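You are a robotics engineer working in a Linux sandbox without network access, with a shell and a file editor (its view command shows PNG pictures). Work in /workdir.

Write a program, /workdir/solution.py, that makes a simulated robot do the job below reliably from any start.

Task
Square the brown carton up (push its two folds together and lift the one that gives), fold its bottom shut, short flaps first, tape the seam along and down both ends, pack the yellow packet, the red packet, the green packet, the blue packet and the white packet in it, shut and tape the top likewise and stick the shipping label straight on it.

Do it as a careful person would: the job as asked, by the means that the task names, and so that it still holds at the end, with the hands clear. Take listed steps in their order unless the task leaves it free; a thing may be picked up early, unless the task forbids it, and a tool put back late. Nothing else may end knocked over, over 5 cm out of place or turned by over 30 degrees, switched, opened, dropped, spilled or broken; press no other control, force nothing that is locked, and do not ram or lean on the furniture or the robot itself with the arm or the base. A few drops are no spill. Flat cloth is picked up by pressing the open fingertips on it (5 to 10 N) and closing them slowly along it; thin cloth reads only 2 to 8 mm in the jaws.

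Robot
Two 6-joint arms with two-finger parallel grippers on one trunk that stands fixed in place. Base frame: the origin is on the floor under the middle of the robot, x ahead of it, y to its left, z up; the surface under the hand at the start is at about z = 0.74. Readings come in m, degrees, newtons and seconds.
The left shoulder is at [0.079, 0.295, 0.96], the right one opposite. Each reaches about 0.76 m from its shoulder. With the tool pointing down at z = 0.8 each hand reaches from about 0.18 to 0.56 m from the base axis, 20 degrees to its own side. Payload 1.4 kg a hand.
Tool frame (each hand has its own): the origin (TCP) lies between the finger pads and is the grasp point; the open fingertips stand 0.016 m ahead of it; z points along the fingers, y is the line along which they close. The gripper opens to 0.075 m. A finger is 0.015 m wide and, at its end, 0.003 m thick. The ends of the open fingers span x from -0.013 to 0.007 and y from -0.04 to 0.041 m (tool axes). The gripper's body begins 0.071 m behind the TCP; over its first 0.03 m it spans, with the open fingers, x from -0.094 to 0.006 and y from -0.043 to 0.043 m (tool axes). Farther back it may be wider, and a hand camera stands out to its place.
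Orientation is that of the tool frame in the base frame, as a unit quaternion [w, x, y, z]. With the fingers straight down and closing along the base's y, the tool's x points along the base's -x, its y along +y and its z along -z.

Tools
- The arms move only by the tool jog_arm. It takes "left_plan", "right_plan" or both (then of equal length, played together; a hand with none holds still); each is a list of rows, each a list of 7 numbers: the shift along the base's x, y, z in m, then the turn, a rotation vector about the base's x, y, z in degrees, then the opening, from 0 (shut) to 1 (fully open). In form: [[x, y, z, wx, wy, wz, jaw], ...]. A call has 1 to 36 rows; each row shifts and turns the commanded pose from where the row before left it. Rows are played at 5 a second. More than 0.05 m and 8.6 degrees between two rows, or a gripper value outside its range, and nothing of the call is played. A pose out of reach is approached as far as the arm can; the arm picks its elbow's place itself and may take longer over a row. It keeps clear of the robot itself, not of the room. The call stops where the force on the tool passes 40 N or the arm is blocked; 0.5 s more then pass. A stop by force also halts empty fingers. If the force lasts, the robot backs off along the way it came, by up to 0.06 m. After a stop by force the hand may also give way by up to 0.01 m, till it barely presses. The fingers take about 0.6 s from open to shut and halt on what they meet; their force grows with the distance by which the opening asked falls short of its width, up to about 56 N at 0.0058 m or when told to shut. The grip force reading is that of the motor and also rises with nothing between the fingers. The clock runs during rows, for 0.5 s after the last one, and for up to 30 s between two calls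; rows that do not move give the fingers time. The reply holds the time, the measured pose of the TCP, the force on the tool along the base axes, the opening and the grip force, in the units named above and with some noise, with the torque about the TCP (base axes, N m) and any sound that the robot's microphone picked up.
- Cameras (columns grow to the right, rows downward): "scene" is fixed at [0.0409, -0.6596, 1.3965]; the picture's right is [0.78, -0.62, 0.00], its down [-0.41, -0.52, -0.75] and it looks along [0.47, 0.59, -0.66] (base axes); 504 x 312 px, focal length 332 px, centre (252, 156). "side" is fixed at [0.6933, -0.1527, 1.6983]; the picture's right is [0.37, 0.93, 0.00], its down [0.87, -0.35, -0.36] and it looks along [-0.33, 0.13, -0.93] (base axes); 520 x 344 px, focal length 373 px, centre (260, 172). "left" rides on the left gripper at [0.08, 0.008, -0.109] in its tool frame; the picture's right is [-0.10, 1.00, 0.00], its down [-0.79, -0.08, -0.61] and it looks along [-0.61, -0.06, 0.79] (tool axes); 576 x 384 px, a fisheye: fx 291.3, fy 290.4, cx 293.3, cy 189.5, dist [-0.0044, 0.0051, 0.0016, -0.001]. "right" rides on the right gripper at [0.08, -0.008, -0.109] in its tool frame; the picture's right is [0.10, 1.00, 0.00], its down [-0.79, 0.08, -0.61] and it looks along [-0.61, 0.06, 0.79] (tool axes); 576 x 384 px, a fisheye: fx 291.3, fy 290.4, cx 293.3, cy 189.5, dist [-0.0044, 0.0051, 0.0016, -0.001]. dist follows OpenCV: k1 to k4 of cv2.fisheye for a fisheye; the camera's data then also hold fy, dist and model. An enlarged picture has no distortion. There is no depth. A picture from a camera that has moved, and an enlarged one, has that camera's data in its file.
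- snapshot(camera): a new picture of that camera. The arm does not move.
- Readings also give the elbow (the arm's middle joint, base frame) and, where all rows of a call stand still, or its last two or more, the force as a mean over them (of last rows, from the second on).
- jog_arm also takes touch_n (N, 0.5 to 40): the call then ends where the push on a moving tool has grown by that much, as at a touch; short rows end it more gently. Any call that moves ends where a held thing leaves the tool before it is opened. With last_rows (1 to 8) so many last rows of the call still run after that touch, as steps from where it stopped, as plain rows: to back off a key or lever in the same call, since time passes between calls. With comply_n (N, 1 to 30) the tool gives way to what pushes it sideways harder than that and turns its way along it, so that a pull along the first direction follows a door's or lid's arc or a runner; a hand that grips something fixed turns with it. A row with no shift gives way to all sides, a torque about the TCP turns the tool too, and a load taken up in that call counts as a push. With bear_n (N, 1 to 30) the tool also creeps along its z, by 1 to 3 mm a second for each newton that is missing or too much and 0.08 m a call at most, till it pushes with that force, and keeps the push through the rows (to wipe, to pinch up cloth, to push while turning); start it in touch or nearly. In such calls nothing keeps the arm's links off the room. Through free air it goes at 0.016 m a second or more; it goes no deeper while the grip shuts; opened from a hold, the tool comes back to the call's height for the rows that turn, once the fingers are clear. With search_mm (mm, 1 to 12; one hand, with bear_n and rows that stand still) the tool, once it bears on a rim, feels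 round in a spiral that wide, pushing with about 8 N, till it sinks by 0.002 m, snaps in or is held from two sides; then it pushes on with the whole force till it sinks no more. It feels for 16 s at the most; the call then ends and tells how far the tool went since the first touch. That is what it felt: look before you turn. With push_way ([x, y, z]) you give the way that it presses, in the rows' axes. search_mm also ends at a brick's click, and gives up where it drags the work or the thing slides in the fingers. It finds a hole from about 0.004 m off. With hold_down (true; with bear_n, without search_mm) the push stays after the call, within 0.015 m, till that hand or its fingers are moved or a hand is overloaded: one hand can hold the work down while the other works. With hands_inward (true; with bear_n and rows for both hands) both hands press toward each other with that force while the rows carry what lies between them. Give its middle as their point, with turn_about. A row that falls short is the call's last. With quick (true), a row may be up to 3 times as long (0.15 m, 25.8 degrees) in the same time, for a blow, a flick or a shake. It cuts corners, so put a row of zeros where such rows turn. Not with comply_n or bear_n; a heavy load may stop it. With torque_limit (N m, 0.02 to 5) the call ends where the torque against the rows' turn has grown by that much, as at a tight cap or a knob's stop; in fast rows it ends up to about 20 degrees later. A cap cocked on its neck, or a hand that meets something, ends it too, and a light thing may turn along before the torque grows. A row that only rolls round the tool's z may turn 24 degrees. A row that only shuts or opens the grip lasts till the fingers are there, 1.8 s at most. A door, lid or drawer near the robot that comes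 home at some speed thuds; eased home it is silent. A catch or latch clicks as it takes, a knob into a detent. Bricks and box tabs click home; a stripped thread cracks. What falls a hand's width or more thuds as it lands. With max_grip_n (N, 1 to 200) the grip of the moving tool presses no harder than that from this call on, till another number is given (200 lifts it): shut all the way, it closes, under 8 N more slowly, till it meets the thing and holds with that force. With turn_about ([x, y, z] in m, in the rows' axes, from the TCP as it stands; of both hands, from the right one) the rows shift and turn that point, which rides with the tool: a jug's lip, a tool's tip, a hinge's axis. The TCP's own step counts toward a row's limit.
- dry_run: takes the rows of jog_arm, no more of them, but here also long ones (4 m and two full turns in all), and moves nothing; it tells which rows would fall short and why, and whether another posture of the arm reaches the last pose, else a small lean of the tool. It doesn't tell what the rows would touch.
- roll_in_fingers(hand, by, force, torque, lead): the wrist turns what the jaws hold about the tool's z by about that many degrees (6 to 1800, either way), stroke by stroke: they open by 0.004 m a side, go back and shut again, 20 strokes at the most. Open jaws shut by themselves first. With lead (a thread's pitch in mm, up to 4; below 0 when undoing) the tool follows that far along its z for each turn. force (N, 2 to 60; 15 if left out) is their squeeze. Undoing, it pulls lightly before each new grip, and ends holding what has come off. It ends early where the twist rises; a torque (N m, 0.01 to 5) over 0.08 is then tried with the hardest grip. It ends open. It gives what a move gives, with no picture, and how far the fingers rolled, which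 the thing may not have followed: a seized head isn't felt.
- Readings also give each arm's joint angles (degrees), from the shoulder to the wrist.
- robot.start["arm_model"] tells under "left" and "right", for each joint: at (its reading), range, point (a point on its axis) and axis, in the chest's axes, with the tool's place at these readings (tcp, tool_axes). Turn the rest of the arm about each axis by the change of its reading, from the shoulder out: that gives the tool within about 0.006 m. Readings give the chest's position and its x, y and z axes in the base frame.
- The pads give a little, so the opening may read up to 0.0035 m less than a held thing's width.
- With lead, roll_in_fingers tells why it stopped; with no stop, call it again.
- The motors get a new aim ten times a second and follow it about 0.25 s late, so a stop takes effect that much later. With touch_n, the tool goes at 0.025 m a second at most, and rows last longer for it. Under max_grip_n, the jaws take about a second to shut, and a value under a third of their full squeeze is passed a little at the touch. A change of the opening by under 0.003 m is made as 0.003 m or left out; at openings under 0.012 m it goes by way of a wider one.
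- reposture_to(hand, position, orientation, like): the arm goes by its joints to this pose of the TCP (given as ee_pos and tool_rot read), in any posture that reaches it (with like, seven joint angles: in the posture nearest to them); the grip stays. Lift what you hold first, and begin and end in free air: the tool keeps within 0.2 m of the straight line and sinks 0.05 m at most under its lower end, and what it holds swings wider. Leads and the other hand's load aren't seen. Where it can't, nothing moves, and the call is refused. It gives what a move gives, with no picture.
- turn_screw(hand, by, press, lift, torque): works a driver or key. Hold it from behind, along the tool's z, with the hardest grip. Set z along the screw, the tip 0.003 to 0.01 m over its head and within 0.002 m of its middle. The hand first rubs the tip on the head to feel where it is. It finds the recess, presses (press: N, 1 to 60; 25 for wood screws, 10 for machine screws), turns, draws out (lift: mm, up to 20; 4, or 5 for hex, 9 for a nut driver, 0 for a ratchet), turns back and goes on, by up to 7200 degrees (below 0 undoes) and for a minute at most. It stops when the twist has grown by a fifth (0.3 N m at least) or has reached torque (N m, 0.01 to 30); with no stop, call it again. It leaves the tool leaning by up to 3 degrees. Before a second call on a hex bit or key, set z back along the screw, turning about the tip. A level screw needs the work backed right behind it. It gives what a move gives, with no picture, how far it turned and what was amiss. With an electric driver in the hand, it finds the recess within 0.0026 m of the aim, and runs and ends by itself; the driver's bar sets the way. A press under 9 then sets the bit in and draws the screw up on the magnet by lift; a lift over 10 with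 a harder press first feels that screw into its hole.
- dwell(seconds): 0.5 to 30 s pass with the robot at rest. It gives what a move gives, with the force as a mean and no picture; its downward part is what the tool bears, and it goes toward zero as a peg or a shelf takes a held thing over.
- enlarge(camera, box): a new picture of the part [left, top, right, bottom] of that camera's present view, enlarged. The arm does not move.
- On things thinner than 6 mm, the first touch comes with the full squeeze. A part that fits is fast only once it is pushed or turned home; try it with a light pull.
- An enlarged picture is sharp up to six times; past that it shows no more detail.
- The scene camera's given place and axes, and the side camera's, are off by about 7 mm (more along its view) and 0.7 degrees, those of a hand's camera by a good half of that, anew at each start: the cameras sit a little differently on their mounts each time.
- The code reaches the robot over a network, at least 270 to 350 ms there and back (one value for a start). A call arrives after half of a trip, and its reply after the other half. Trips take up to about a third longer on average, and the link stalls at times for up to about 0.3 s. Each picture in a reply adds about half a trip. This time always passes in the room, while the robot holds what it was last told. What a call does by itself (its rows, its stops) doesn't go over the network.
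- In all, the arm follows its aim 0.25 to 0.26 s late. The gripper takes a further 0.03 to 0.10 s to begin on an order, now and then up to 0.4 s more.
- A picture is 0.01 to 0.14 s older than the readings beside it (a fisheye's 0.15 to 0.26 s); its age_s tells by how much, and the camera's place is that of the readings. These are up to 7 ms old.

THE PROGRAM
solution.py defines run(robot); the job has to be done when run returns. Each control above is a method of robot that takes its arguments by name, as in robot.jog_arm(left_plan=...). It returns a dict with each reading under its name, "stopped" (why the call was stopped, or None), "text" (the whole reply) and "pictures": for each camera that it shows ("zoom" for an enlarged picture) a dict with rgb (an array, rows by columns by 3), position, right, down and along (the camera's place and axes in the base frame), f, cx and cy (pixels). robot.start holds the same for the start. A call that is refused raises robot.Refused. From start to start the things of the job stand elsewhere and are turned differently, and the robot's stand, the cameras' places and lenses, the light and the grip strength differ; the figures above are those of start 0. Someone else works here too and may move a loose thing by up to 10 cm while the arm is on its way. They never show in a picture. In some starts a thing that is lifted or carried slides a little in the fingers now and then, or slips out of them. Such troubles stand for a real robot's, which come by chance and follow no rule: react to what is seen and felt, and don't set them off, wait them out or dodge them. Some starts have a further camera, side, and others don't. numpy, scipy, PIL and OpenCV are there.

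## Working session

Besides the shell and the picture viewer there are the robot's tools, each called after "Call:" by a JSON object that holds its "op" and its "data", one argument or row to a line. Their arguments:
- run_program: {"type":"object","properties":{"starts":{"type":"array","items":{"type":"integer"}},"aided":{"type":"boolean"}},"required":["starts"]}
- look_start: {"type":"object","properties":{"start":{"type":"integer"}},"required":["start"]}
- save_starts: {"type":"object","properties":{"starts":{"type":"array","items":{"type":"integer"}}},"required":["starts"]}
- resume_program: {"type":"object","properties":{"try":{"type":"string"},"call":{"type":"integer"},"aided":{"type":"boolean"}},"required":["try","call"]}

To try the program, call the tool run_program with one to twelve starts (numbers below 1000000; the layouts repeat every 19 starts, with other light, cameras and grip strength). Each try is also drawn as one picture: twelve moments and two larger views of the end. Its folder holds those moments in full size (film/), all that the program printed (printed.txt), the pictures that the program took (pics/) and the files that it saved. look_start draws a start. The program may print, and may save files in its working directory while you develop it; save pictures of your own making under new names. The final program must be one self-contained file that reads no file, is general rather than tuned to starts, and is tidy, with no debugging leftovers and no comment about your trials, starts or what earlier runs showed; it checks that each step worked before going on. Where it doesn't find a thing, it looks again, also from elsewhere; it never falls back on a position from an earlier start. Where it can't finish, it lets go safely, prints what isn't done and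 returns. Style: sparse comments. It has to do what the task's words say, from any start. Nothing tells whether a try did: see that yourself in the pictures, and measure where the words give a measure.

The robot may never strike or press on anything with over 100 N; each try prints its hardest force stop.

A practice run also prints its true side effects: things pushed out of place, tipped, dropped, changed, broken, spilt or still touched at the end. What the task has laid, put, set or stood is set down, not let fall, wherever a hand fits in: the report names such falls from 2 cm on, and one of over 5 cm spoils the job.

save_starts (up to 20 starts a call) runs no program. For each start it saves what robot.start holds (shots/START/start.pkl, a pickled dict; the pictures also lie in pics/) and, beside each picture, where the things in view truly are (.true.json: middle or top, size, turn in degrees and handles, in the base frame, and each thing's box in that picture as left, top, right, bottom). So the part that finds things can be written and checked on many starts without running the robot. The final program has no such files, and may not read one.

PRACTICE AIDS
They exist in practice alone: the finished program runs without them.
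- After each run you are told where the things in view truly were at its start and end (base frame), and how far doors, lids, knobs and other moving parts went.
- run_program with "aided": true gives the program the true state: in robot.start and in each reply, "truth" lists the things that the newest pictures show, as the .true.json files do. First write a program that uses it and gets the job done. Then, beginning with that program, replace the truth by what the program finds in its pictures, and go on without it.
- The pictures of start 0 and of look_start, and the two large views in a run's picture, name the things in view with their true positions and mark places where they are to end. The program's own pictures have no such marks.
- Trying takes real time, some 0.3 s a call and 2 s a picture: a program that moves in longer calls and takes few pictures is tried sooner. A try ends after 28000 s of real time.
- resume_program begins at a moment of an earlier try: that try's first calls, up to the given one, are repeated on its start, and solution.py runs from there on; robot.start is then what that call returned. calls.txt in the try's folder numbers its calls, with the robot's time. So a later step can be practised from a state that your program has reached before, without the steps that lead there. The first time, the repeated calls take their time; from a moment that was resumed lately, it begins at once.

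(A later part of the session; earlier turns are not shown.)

```bash
cd /workdir; cat src/job.py; cat w/real.py
```

```text
from things import *

# ---------------------------------------------------------------- the job


class Job:
    def __init__(self, robot):
        self.rig = Rig(robot)
        self.room = Room(self.rig)
        self.carton, self.packets, self.tape, self.label = (
            work(self.rig, self.room) for work in (CartonWork, PacketWork, TapeWork, LabelWork))
        self.spot = None

    def steps(self):
        packing = [(f'packing the {colour} packet', self.pack, colour) for colour in COLOURS]
        return [('looking round', self.look_round), ('laying the tape gun ready', self.ready_gun), ('making room', self.make_room),
                ('squaring the carton', self.carton.square), ('standing it up', self.stand_up),
                ('folding the bottom', self.fold), ('taping the bottom', self.seal),
                ('turning it over', self.flip), ('standing it on its bottom', self.stand_up), *packing,
                ('folding the top', self.fold), ('taping the top', self.seal),
                ('sticking the label on', self.label.stick), ('putting the tape gun back', self.tape.turn_back)]

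    def look_round(self):
        room = self.room
        pictures = room.tour()
        room.eyes.calibrate(pictures)
        room.survey(pictures)

    def hand_sweep(self, h, ignore):
        path = np.array(self.carton.squaring(h, ignore).path())
        return self.rig.arm[h].balls(self.rig.arm[h].ik(path)[0], hand_balls(0)).reshape(-1, 4)

    def ready_gun(self):
        self.rig.park('left')
        self.tape.turn_ready(self.hand_sweep('right', ['gun', *COLOURS]))

    def make_room(self):
        room = self.room
        y = np.clip(apply(room.where['gun'], ROLL)[1] + 0.25, -0.175, -0.15)
        self.spot = Carton(np.interp(room.edge, (0.15, 0.31), (0.39, 0.42)), y, -41, standing=True)
        sweep = self.hand_sweep('left', COLOURS)
        sweep = sweep[sweep[:, 2] - sweep[:, 3] < TABLE + 0.06]

        def in_the_way(places, size):
            rim = apply(places, traced(rectangle(-0.5, 0.5, -0.5, 0.5, 0.5), 4) * size)
            under_hand = gap(np.concatenate([rim, 0 * rim[..., :1]], -1), sweep) < 0.012
            return under_hand | ((rim[..., 1] < y + 0.175) & (rim[..., 0] < self.spot.x + 0.23)).any(-1)

        self.packets.clear_away(in_the_way)

    def stand_up(self):
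        self.carton.stand_up(self.spot)

    def flip(self):
        self.spot = replace(self.spot, x=0.435)
        self.carton.flip(replace(self.spot, x=0.42, yaw=-75))

    def fold(self):
        room, tape = self.room, self.tape

        def ease(carton):
            return min(tape.ease(carton), self.carton.ease(carton)) if apart(carton, self.spot) < 0.06 else -1

        self.carton.place_for(ease, self.spot, (-35, -40, -45), 'tape it')
        gun = room.where['gun']
        if tape.reach(gun, TAPING) < 3 or box_gap(carried(gun, GUN_BALLS), room.carton.boxes()) < 0.03:
            tape.bring(tape.rest)
        self.carton.fold_flaps()

    def seal(self):
        if min(self.room.carton.near, self.room.carton.far) < 80 or 'left' in self.rig.idle:
            self.fold()
        self.tape.tape()
        self.room.see_carton()

    def pack(self, colour):
        self.packets.pack(colour)

    def let_go(self):
        """Draws the hands back from what they touch and sets down what they carry."""
        rig, room = self.rig, self.room
        if room.carton and room.carton.standing and room.carton.near > 80:
            room.guesses = [replace(room.carton, near=51, far=51), room.carton]
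            rig.things['carton'] = room.carton.boxes() + room.guesses[0].boxes()
        for h in HANDS:
            if not rig.load[h].weight:
                if rig.jaw[h] == 0 and rig.opening(h) > 0.0012:
                    rig.grip(h, min(rig.opening(h) + 0.03, STROKE))
                rig.load[h] = Load()
                rig.move(h, rig.arm[h].nearest(shifted(backed(rig.tool(h), 0.035), Z * 0.05)), step=0.015)
        if self.packets.held:
            self.packets.free_hand()
        if self.tape.grasp is not None:
            self.tape.free_hand()

    def recover(self):
        room = self.room
        self.let_go()
        if room.carton and self.spot:
            guess = (room.guesses or [room.carton])[0]
            room.see_carton(HANDS, ['shear'] * (not guess.floored and guess.ends < 30) + ['near', 'far'] * (guess.ends > 30))
        for name in sorted(room.missing):
            room.hunt(name)

    def attempt(self, what, step, *args):
        for _ in range(4):
            try:
                step(*args)
                return True
            except Trouble as trouble:
                print(f'{what}: {trouble}')
            try:
                self.recover()
            except Trouble as trouble:
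                print(f'after {what}: {trouble}')
        return False


def run(robot):
    job = Job(robot)
    steps = job.steps()
    for k, step in enumerate(steps):
        if not job.attempt(*step):
            print('Not done:', ', '.join(what for what, *_ in steps[k:]))
            break
    for h in HANDS:
        job.attempt('clearing the hands', job.rig.park, h)
"""dev harness: runs the job's steps on the simulator, logs belief against truth, saves states for resume"""
from hz import *
import job as jobm, room as roomm, traceback
from job import *
S=os.getcwd().split('start')[-1]
PARTS=lambda J:dict(job=J,rig=J.rig,room=J.room,eyes=J.room.eyes,carton=J.carton,packets=J.packets,tape=J.tape,label=J.label)
REFS=('robot','rig','room','eyes','packets','tape','label')
def dump(J): return {k:{a:b for a,b in o.__dict__.items() if a not in REFS and not(k=='job' and a=='carton') and not callable(b)} for k,o in PARTS(J).items()}
def restore(J,D):
    for k,o in PARTS(J).items(): o.__dict__.update(D[k])
def fresh(r,since=8): return {k:t for k,t in r.truth.items() if t['at']>=r.time-since}
def cartonerr(r,c,since=8):
    T=fresh(r,since); P=c.plates().mean(1)[::3]; d=[]; s=''
    for k,t in T.items():
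        if k=='brown carton' or (k.startswith('brown carton') and k.endswith('wall')):
            e=P-vec(*t['centre']); d.append(e[norm(e).argmin()])
    if d: s+='err%s'%(1000*np.mean(d,0)).round().astype(int)
    if 'brown carton' in T: s+=' dyaw%.1f tilt%s'%(wrap(c.yaw-T['brown carton']['yaw'],180),T['brown carton'].get('tilt'))
    return s+' '+' '.join('%s=%d'%(k[13:].replace(' flap','').replace(' bottom','B').replace(' top','T').replace(' wall','W').replace('ight','').replace('eft','').replace('ront','').replace('ack',''),round(t['now'])) for k,t in sorted(T.items()) if k.startswith('brown carton ') and 'now' in t and abs(t['now'])>2)
def cs(c): return '(%.3f %.3f %.0f sh%.0f %s%s e%.0f n%.0f f%.0f)'%(c.x,c.y,c.yaw,c.shear,'S' if c.standing else 'L','F' if c.floored else '',c.ends,c.near,c.far)
NAMES={'gun':'red tape gun','label':'shipping label',**{c:c+' packet' for c in COLOURS}}
def thingerr(r,name,T,since=8):
    t=fresh(r,since).get(NAMES[name])
    return 'err%s dyaw%.1f'%((1000*(T[:3,3]-vec(*t['centre']))).round().astype(int),wrap(heading(T[:,0])-t['yaw'],180))+(' tilt%s'%t['tilt'] if t.get('tilt') else '') if t else 'no truth'
def overlay(p,shape):
    im=p.rgb.copy(); im[p.hidden]=im[p.hidden]//2
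    for _,polys in shape:
        for q in polys: cv2.polylines(im,[np.rint(np.clip(p.project(q),-3000,3000)*16).astype(np.int32)],True,(0,255,0),1,cv2.LINE_AA,4)
    return im[...,::-1]
def bare(pics):
    import copy; out=[copy.copy(p) for p in pics]
    for p in out: p.colours=None
    return out
def spy(J,r):
    R=J.room; fc=R.fit_carton; po=R.pick_out
    def fit_carton(pictures,guesses,*a,**k):
        t0=time.process_time(); ok=fc(pictures,guesses,*a,**k); c=R.carton
        print('  #%d fit %s q%.2f'%(r.n,ok,R.quality),cs(c),cartonerr(r,c,60 if len(pictures)>4 else 12),'cpu%.1f'%(time.process_time()-t0))
        cv2.imwrite('fit%d.jpg'%r.n,np.hstack([overlay(p,c.shape()) for p in pictures[-3:]]))
        pickle.dump((bare(pictures),guesses,a,k,dump(J),fresh(r,12)),open('fit%d.pkl'%r.n,'wb'))
        return ok
    def pick_out(name,pictures,*a,**k):
        ok=po(name,pictures,*a,**k)
        print('  #%d see %s %s'%(r.n,name,ok),R.where[name][:2,3].round(3) if ok else '',thingerr(r,name,R.where[name],90 if len(pictures)>4 else 8) if ok else '')
        if len(pictures)<5: pickle.dump((bare(pictures),name,a,k,dump(J),fresh(r,12)),open('see%d.pkl'%r.n,'wb'))
        return ok
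    R.fit_carton,R.pick_out=fit_carton,pick_out
def glance(r,tag):
    ims=[snap(r,c).rgb for c in r.cams]; cv2.imwrite('step_%s.jpg'%tag,np.hstack([i[:312] for i in ims])[...,::-1])
def nearstate(t):
    f=min(glob.glob('/workdir/states/%s/*.pkl'%S),key=lambda f:abs(float(f.split('/')[-1][:-4])-t)); print('state',f,t); return f
def roller(J,tag=''):
    rig=J.rig; G=inv(J.room.carton.rim())@rig.tool('right')@inv(J.tape.grasp); p=apply(G,ROLLER)*1000; F=rig.force('right')@J.room.carton.rim()[:3,:3]
    print('      roller %s a%.0f w%.0f z%.0f lean%.0f side%.0f yaw%.0f F%s'%(tag,*p,np.degrees(np.arctan2(G[0,0],-G[2,0])),np.degrees(np.arcsin(G[2,2])),np.degrees(np.arcsin(G[0,2])),F.round()))
def begin(robot,limit=3000):
    r=Shim(robot,limit); os.makedirs('/workdir/states/'+S,exist_ok=True)
    if 'arm_model' in r.start and r.time<1: r.first=dict(r.start); J=Job(r); k=0
    else:
        if 'time_s' not in r.start: raise SystemExit('no time in start')
        k,r.n,r.first,D=pickle.load(open(nearstate(r.time),'rb')); r.start=r.first; J=Job(r); restore(J,D)
    r.cams=[c for c in('side','scene') if c in r.first['pictures']]
    spy(J,r); return r,J,k
def mark(r,J,k,tag=''):
    J.rig.call('dwell',seconds=.5)
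    pickle.dump((k,r.n,r.first,dump(J)),open('/workdir/states/%s/%.1f.pkl'%(S,r.time),'wb')); print('== step %d %s call %d t%.0f'%(k,tag,r.n,r.time))
def go(robot,upto=99,tries=1,hook=None):
    r,J,k0=begin(robot)
    if hook: hook(r,J)
    steps=J.steps()
    for k in range(k0,min(upto+1,len(steps))):
        what,step,*a=steps[k]
        if k>k0: mark(r,J,k,what)
        ok=False
        for _ in range(tries):
            try: step(*a); ok=True; break
            except Trouble as e:
                print('!! TROUBLE',what,':',e,[l.name+':%d'%l.lineno for l in traceback.extract_tb(e.__traceback__)[1:]],'call',r.n); glance(r,'trouble%d'%r.n)
                for h in HANDS: show(J.rig,h)
                if tries>1:
                    try: J.recover()
                    except Trouble as e: print('!! in recover',e)
        glance(r,k)
        if J.room.carton and k>2: print('   now',cs(J.room.carton),cartonerr(r,J.room.carton,3))
        if k==0 and ok: R=J.room; print('   edge %.3f right %.3f wood %.3f leaflet'%(R.edge,R.right_edge,R.wood),J.rig.things['leaflet'][0].T[:2,3].round(2),'agree',R.eyes.agreeing.astype(int)); pickle.dump(dump(J),open('/workdir/states/survey%d.pkl'%(int(S)%19),'wb'))
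        if not ok: print('STOPPED at step',k); return r,J
    mark(r,J,k+1,'end'); return r,J
def chatty(r,J,truth=True):
    p=J.rig.play
    def play(paths,*a,**k):
        try: return p(paths,*a,**k)
        finally:
            s=''
            for h in paths:
                T=J.rig.tool(h); e=(J.rig.read(h)-J.rig.sent[h])[:3,3]*1000
                s+=' %s%s e%s %.0f° F%s'%(h[0],apply(T,FINGERTIP).round(3),e.round().astype(int),angle(J.rig.read(h),J.rig.sent[h]),J.rig.force(h).round().astype(int))
            if truth and (len(paths)>1 or truth>1): snap(r,r.cams[0]); s+=' '+' '.join(x for x in cartonerr(r,J.room.carton,.1).split() if '=' in x or 'tilt' in x)
            print('    #%d'%r.n,s)
    J.rig.play=play
```

```bash
cd /workdir; cat src/carton.py
```

```text
from room import *

# ---------------------------------------------------------------- working the carton
# In the carton's frame x runs along the seam to the right, y away from the robot.

def first_that_fits(options, ease, enough, what):
    """The first option with enough ease, else the easiest one."""
    tried = []
    for option in options:
        tried.append((ease(option), option))
        if tried[-1][0] >= enough:
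            return option
    best, option = max(tried, key=lambda t: t[0], default=(-1, None))
    require(best > 1, f'there is no room to {what}')
    return option


def leaning(tilt, lean=0, camera=-Y):
    """Fingers down, tilted toward +x and leaned toward +y."""
    return rot(X, lean) @ tool(-Z + X * tan(tilt), camera)


class Squaring:
    """One hand's poses at its fold of the lying carton; s runs from the left fold toward the right one."""

    def __init__(self, h, carton, across, lean):
        self.frame = carton.at(TABLE) @ pose((-0.1325 - 0.0855 * sin(carton.shear), across, 0))
        self.left, self.lean, self.opened = h == 'left', lean, 90 - carton.shear
        self.slide = 0.012 + 0.085 * sin(max(carton.shear, 0)) ** 2

    def pose(self, s, z, tilt):
        lean = self.lean * (min(1, (80 - tilt) / 60) if self.lean > 0 else max(0, tilt - 20) / 46)
        return self.frame @ tip(vec(s, 0, z), rot(Y, -tilt) @ leaning(0, lean))

    def beside(self, z):
        if self.left:
            return self.pose(0, z, 25)
        return self.pose(0.268 + 0.17 * cos(self.opened), z + max(0.17 * sin(self.opened) - 0.012, 0), 10 * (self.opened < 20))

    def pushing(self, up, force):
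        """Both fingers lean left, to meet the lower wall at the left fold and the upper one at the right: else the carton locks."""
        if self.left:
            return Press(self.pose(0, 0, 25), self.frame[:3, 0] * 0.8 * force - Z * 4)
        return Press(self.pose(0.243 + 0.17 * cos(up), 0.001 + 0.168 * sin(up), np.interp(up, (20, 60), (10, 0))), -self.frame[:3, 0] * force)

    def bending(self, up, force=0, out=0.0):
        s, inward = np.interp(up, (60, 85), (0.008, self.slide)), self.frame[:3, :3] @ vec(1, 0, 0.3)
        if self.left:
            return Press(self.pose(s, 0.025, np.interp(up, (60, 85, 130), (30, 50, 66))), inward * force)
        foot, length = s + 0.247 + (0.007 - 0.025 * cos(up)) / sin(up), np.interp(up, (60, 90), (0.165, 0.145))
        return Press(self.pose(foot + length * cos(up) + out, length * sin(up), 0), -inward * force)

    def leaving(self):
        if self.left:
            return [self.bending(125).T, self.bending(110).T, self.pose(self.slide - 0.045, 0.06, 50)]
        return [self.bending(100).T, self.bending(85, 0, 0.02).T, shifted(self.bending(85, 0, 0.09).T, Z * 0.03)]

    def path(self):
        work = [self.pushing(up, 0) for up in (0, 30, 60) if up > self.opened - 8] + [self.bending(up) for up in (60, 85, 100, 120, 135)]
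        return [self.beside(0.07), self.beside(0), *(press.T for press in work), *self.leaving()]


def raising(carton, spot):
    """The left hand's way in to the upper flap of the lying carton, and from there till it stands on the spot."""
    start, end = apply(carton.at(TABLE), Y * carton.deep), apply(spot.at(TABLE), -Y * HALF_SHORT)
    hinge = vec(0, -carton.deep - HALF_HIGH, 0.175)
    hold = hinge + (-0.045, -0.068, 0)
    pinch = pose(hold, tool(level(30), level(120)))

    def tipped(up):
        k = up / 90
        return placed(*(start + k * (end - start)), carton.yaw + k * k * (spot.yaw - carton.yaw)) @ pose(R=rot(X, -up))

    entry = tipped(0) @ about(hold, X, -12) @ pinch
    lift = [tipped(up) @ about(hinge, X, up / 6 - 15) @ pinch for up in range(0, 91, 5)]
    return [backed(entry, 0.09), entry], lift


def clasp(carton, h, style, out=0.0, up=0.0):
    """A hand at an end wall: the left with shut fingers, the right with two points."""
    frame = carton.at(TABLE + up + (carton.deep + 0.004 if carton.standing else 0.08))
    if h == 'left':
        return frame @ tip(-X * (0.124 + out), leaning(35 - style[0], style[1], level(-90 - style[2])))
    R = leaning(style[0] - 8, style[1] / 2, -X)
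    return frame @ pose(X * (0.121 + out) - R @ vec(0.006, 0, 0.016), R)


def flipping(carton, h):
    """Presses of one pad on an end wall: the way in, the lift and swing over the far flap, and the way out."""
    s, frame = SIDE[h], carton.at(0)

    def pad(point, lean, out=0.0, force=0.0):
        R, spot = leaning(-30 * s, lean), point + s * X * (HALF_LONG + out)
        T = pose(spot - 0.014 * R[:, 2] - 0.0375 * s * np.sign(R[0, 1]) * R[:, 1], R)
        return Press(frame @ T, frame[:3, :3] @ vec(-s, 0, 0.1) * force, apply(frame, spot))

    low, high = vec(0, -0.074, TABLE + 0.144), vec(0, -0.074, TABLE + 0.23)
    swing = [vec(0, -0.074 + 0.217 * sin(a), TABLE + 0.002 + 0.217 * cos(a)) for a in np.linspace(5, 42, 9)]
    return ([pad(low + (0, -0.02, 0.05), 45, 0.035), pad(low, 45, 0.02), pad(low, 45, 0.004)],
            [pad(low + k * (high - low), 45 - 20 * k, 0, 5) for k in np.linspace(0, 1, 11)] + [pad(p, 25, 0, 5) for p in swing],
            [pad(swing[-1], 25, 0.004), pad(swing[-1] + Z * 0.005, 25, 0.025), pad(swing[-1] + Z * 0.06, 25, 0.035)])


def corner(carton, side, up, back=0.0):
    """The left hand at the left corner of the near (-1) or far (1) flap."""
    hinge = vec(0, side * 0.0865, -0.002)
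    R = leaning(62 if side < 0 else 46, 0, -X)
    return backed(carton.rim() @ about(hinge, X, side * up) @ pose(hinge + (-0.097, 0, 0.062), R), back)


def between(a, b, s):
    return replace(a, x=a.x + s * (b.x - a.x), y=a.y + s * (b.y - a.y), yaw=a.yaw + s * (b.yaw - a.yaw))


def apart(a, b):
    return math.hypot(a.x - b.x, a.y - b.y) + 0.002 * abs(a.yaw - b.yaw)


class CartonWork:
    def __init__(self, rig, room):
        self.rig, self.room = rig, room

    def squaring(self, h, ignore=()):
        """The way of squaring that suits this hand."""
        ways = [Squaring(h, self.room.carton, across, lean) for lean in (0, 8, -8, 15, -15, 22, 30) for across in (0.03, 0.005, -0.02)]
        return first_that_fits(ways, lambda way: self.rig.ease(h, way.path(), 0, ('carton', *ignore)), 7, 'square the carton')

    def fingertips(self):
        """From the left fingertip to the right one: along the carton and up."""
        left, right = (apply(self.rig.tool(h), FINGERTIP) for h in HANDS)
        return ((right - left) @ self.room.carton.at(0)[:3, :3])[::2]

    def push_open(self, ways):
        """Pushes the folds together and lifts the right one as it gives."""
        rig, opened = self.rig, ways[0].opened
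        rig.move_both([[way.beside(-0.003) for way in ways]], step=0.004, hold=1)
        require(apply(rig.tool('left'), FINGERTIP)[2] < TABLE + 0.005, 'a fingertip came down on the carton')

        def push(*stages, **options):
            rig.move_both([[way.pushing(*stage) for way in ways] for stage in stages], **options)

        for force in (13, 17, 21) if opened < 8 else (8,):
            push((opened - 3, 0), (opened - 3, 5), (opened + 6, 6), (opened + 6, force), step=0.005, hold=2)
            push(*zip(np.linspace(opened + 9, 62, 9), np.linspace(force - 2, 4, 9)), step=0.008, hold=1)
            if norm(self.fingertips()) < 0.375:
                return
            push((30, 8), (10, 7), (1, 7), step=0.012)
        raise Trouble('the carton does not give')

    def bend_over(self, ways, start):
        """Card springs back, so the walls are pushed well past square."""
        rig, ups = self.rig, [up for up in (60, 70, 85, 100, 110, 120, 135) if up > start - 10]
        rig.move_both([[way.bending(up, 3 + up / 60) for way in ways] for up in ups], step=0.01, hold=1)
        for force in (7, 9, 11):
            if self.fingertips().sum() > 0.257:
                rig.move_both([[way.bending(135, force) for way in ways]], step=0.006, hold=1)

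    def square(self):
        rig, room = self.rig, self.room
        for turn in range(5):
            front = room.carton.at(0) @ pose(-X * 0.0855 * sin(room.carton.shear))
            room.guesses = [replace(room.carton, shear=shear, **dict(zip('xy', apply(front, X * 0.0855 * sin(shear)))))
                            for shear in (room.carton.shear, FLAT_SHEAR, 70, 45, 20, 0)]
            carton = room.see_carton(HANDS, ['shear'])
            if carton.shear < 5 + 2 * turn:
                return
            ways = [self.squaring(h) for h in HANDS]
            rig.travel_both([way.beside(0.07) for way in ways], (0, 0))
            rig.move_both([[way.beside(0.012) for way in ways]], step=0.015)
            if ways[0].opened < 55:
                self.push_open(ways)
            self.bend_over(ways, ways[0].opened)
            rig.move_both([[way.bending(up, 1) for way in ways] for up in (120, 100, 85)], step=0.014)
            self.bend_over(ways, 95)
            rig.move_both(list(zip(*(way.leaving() for way in ways))), step=0.012)
            x, y, _ = apply(ways[0].frame, X * (ways[0].slide + 0.14) - Y * 0.03)
            room.put_carton(replace(carton, x=x, y=y, shear=0))
        raise Trouble('the carton does not stay square')

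    def has_room(self, carton):
        points = np.vstack(carton.shape()[0][1])
        return (carton.x > self.room.edge + 0.075
                and min(box.distance(points).min() for box in self.rig.boxes(['carton'])) > 0.012)

    def clasping(self, h, course):
        styles = [(tilt, lean, twist) for twist in (0, 25, 50) for lean in (0, 12, 24) for tilt in (0, 8, 16, 24)]
        return first_that_fits(styles, lambda style: self.rig.ease(
            h, [clasp(course[0], h, style, 0.034, 0.05)] + [clasp(c, h, style) for c in course], STROKE * (h == 'right'), ['carton']),
            6, 'slide the carton')

    def slide(self, target):
        rig, carton = self.rig, self.room.carton
        course = [between(carton, target, s) for s in np.linspace(0, 1, 12)]
        style = {h: self.clasping(h, course) for h in HANDS}

        def both(c, *more):
            return [clasp(c, h, style[h], *more) for h in HANDS]

        rig.travel_both(both(carton, 0.034, 0.05), (0, STROKE))
        rig.move_both([both(carton, 0.029), both(carton, 0.014)])
        rig.move_both([both(carton)], step=0.008)
        self.room.put_carton(target)
        rig.move_both([both(c) for c in course], step=0.015, hold=1)
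        rig.move_both([both(target, 0.029), both(target, 0.034, 0.04)], step=0.02)

    def place_for(self, ease, wish, yaws, what):
        """Slides the carton, if need be, to where ease(carton) is ample; as near to the wish as can be."""
        for turn in range(3):
            carton = self.room.carton
            if ease(carton) > 5 - 1.5 * turn:
                return carton
            places = [replace(carton, x=x, y=y, yaw=yaw) for x, y, yaw in
                      grid(np.arange(0.33, 0.5, 0.015), np.arange(-0.28, -0.09, 0.02), yaws)]
            places.sort(key=lambda c: apart(c, wish))
            self.slide(first_that_fits(places[:250], lambda c: ease(c) if self.has_room(c) else -1, 11, what))
            self.room.see_carton()
        require(ease(self.room.carton) > 1, f'the carton is in no place to {what}')
        return self.room.carton

    def stand_up(self, spot):
        rig, room = self.rig, self.room

        def ease(carton):
            if apart(carton, replace(spot, yaw=carton.yaw)) > 0.14:
                return -1
            entry, lift = raising(carton, spot)
            return rig.ease('left', entry + lift[::3], 0.04, ['carton'])

        for _ in range(4):
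            if room.carton.standing:
                return
            carton = self.place_for(ease, room.carton, range(-100, -49, 10), 'stand it up')
            entry, lift = raising(carton, spot)
            rig.park('right')
            rig.travel('left', entry[0], 0.042)
            rig.move('left', entry[1], step=0.015)
            room.guesses = [replace(carton, x=spot.x, y=spot.y, yaw=spot.yaw, standing=True)]
            room.guesses += [between(carton, spot, s) for s in (0, 0.5, 1)]
            if rig.grip('left', 0, 25, hold=6) > 0.0012:
                rig.move('left', lift, step=0.015, hold=1)
                room.put_carton(room.guesses[0])
            rig.grip('left', 0.034, hold=4)
            T = rig.tool('left')
            rig.move('left', rig.arm['left'].nearest(shifted(backed(T, 0.04), Z * 0.05 * room.carton.standing)), step=0.012)
            room.see_carton(HANDS, ['shear'] * (not carton.floored))
        raise Trouble('the carton does not stand')

    def flip(self, wish):
        """Lays the carton over, away from the robot, so that its open end faces the robot."""
        rig, room = self.rig, self.room

        def laid(carton):
            x, y, _ = apply(carton.at(0), Y * 0.08)
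            return Carton(x, y, carton.yaw, floored=True)

        def ease(carton):
            if abs(carton.yaw + 78) > 16 or not self.has_room(laid(carton)):
                return -1
            return min(rig.ease(h, sum(flipping(carton, h), [])[::2], STROKE, ['carton']) for h in HANDS)

        for _ in range(4):
            if room.carton.floored:
                return
            carton = self.place_for(ease, wish, (-70, -75, -80), 'turn it over')
            way_in, swing, way_out = (list(zip(*part)) for part in zip(*(flipping(carton, h) for h in HANDS)))
            rig.travel_both([press.T for press in way_in[0]], (STROKE, STROKE))
            rig.move_both(way_in[1:], step=0.012)
            rig.move_both(swing[:1], step=0.006, turn=3, hold=1)
            room.guesses = [laid(carton), carton]
            rig.move_both(swing[1:], step=0.012, turn=4, hold=1)
            rig.move_both(way_out, step=0.012)
            room.put_carton(laid(carton))
            room.see_carton()
        raise Trouble('the carton does not turn over')

    def finger(self, h, a, w, z, tilt, lean, camera=-X):
        T = self.room.carton.rim() @ tip(vec(a, w, z - 0.002), leaning(tilt, lean, camera))
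        return self.rig.arm[h].nearest(T, keep=7)

    def corner(self, *where):
        return corner(self.room.carton, *where)

    def ease(self, carton):
        return self.rig.ease('left', [corner(carton, *where) for where in ((-1, 0), (-1, 60, 0.055), (-1, 75), (1, 74))], 0.04, ['carton'])

    def fold_ends(self):
        rig, most = self.rig, 106 if self.room.carton.floored else 120

        def both(a, z, tilt):
            return [self.finger(h, SIDE[h] * a, -0.025, z, -SIDE[h] * tilt, 15 * (h == 'right'), -Y) for h in HANDS]

        rig.travel_both(both(0.165, 0.07, 25), (0, 0))
        rig.move_both([both(0.143, 0.063, 30)] + [both(0.126 - 0.06 * sin(up), 0.06 * cos(up), 30 - up / 8)
                                                    for up in np.linspace(0, most, 9)], step=0.01)
        rig.move_both([both(0.075, 0.03, 20), both(0.09, 0.11, 25)], step=0.02)
        self.room.put_carton(replace(self.room.carton, ends=0.54 * most, shear=0))

    def pinch_corner(self, side, up):
< truncated lines 299-364 >
...ar()
        else:
            arc = [self.holder(0.075, 0.055 * sin(up) - 0.0865, 0.055 * cos(up), 15, 20) for up in (10, 30, 50, 70)]
            rig.travel('right', shifted(arc[0], Z * 0.04), 0)
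            rig.move('right', arc, step=0.012)
        self.press_near()
        room.see_carton(['left'])
        if room.carton.far < 30:
            self.fold_far()
        self.hold_flaps()
        room.see_carton(['right'], pictures=[room.eyes.take('left')])
```

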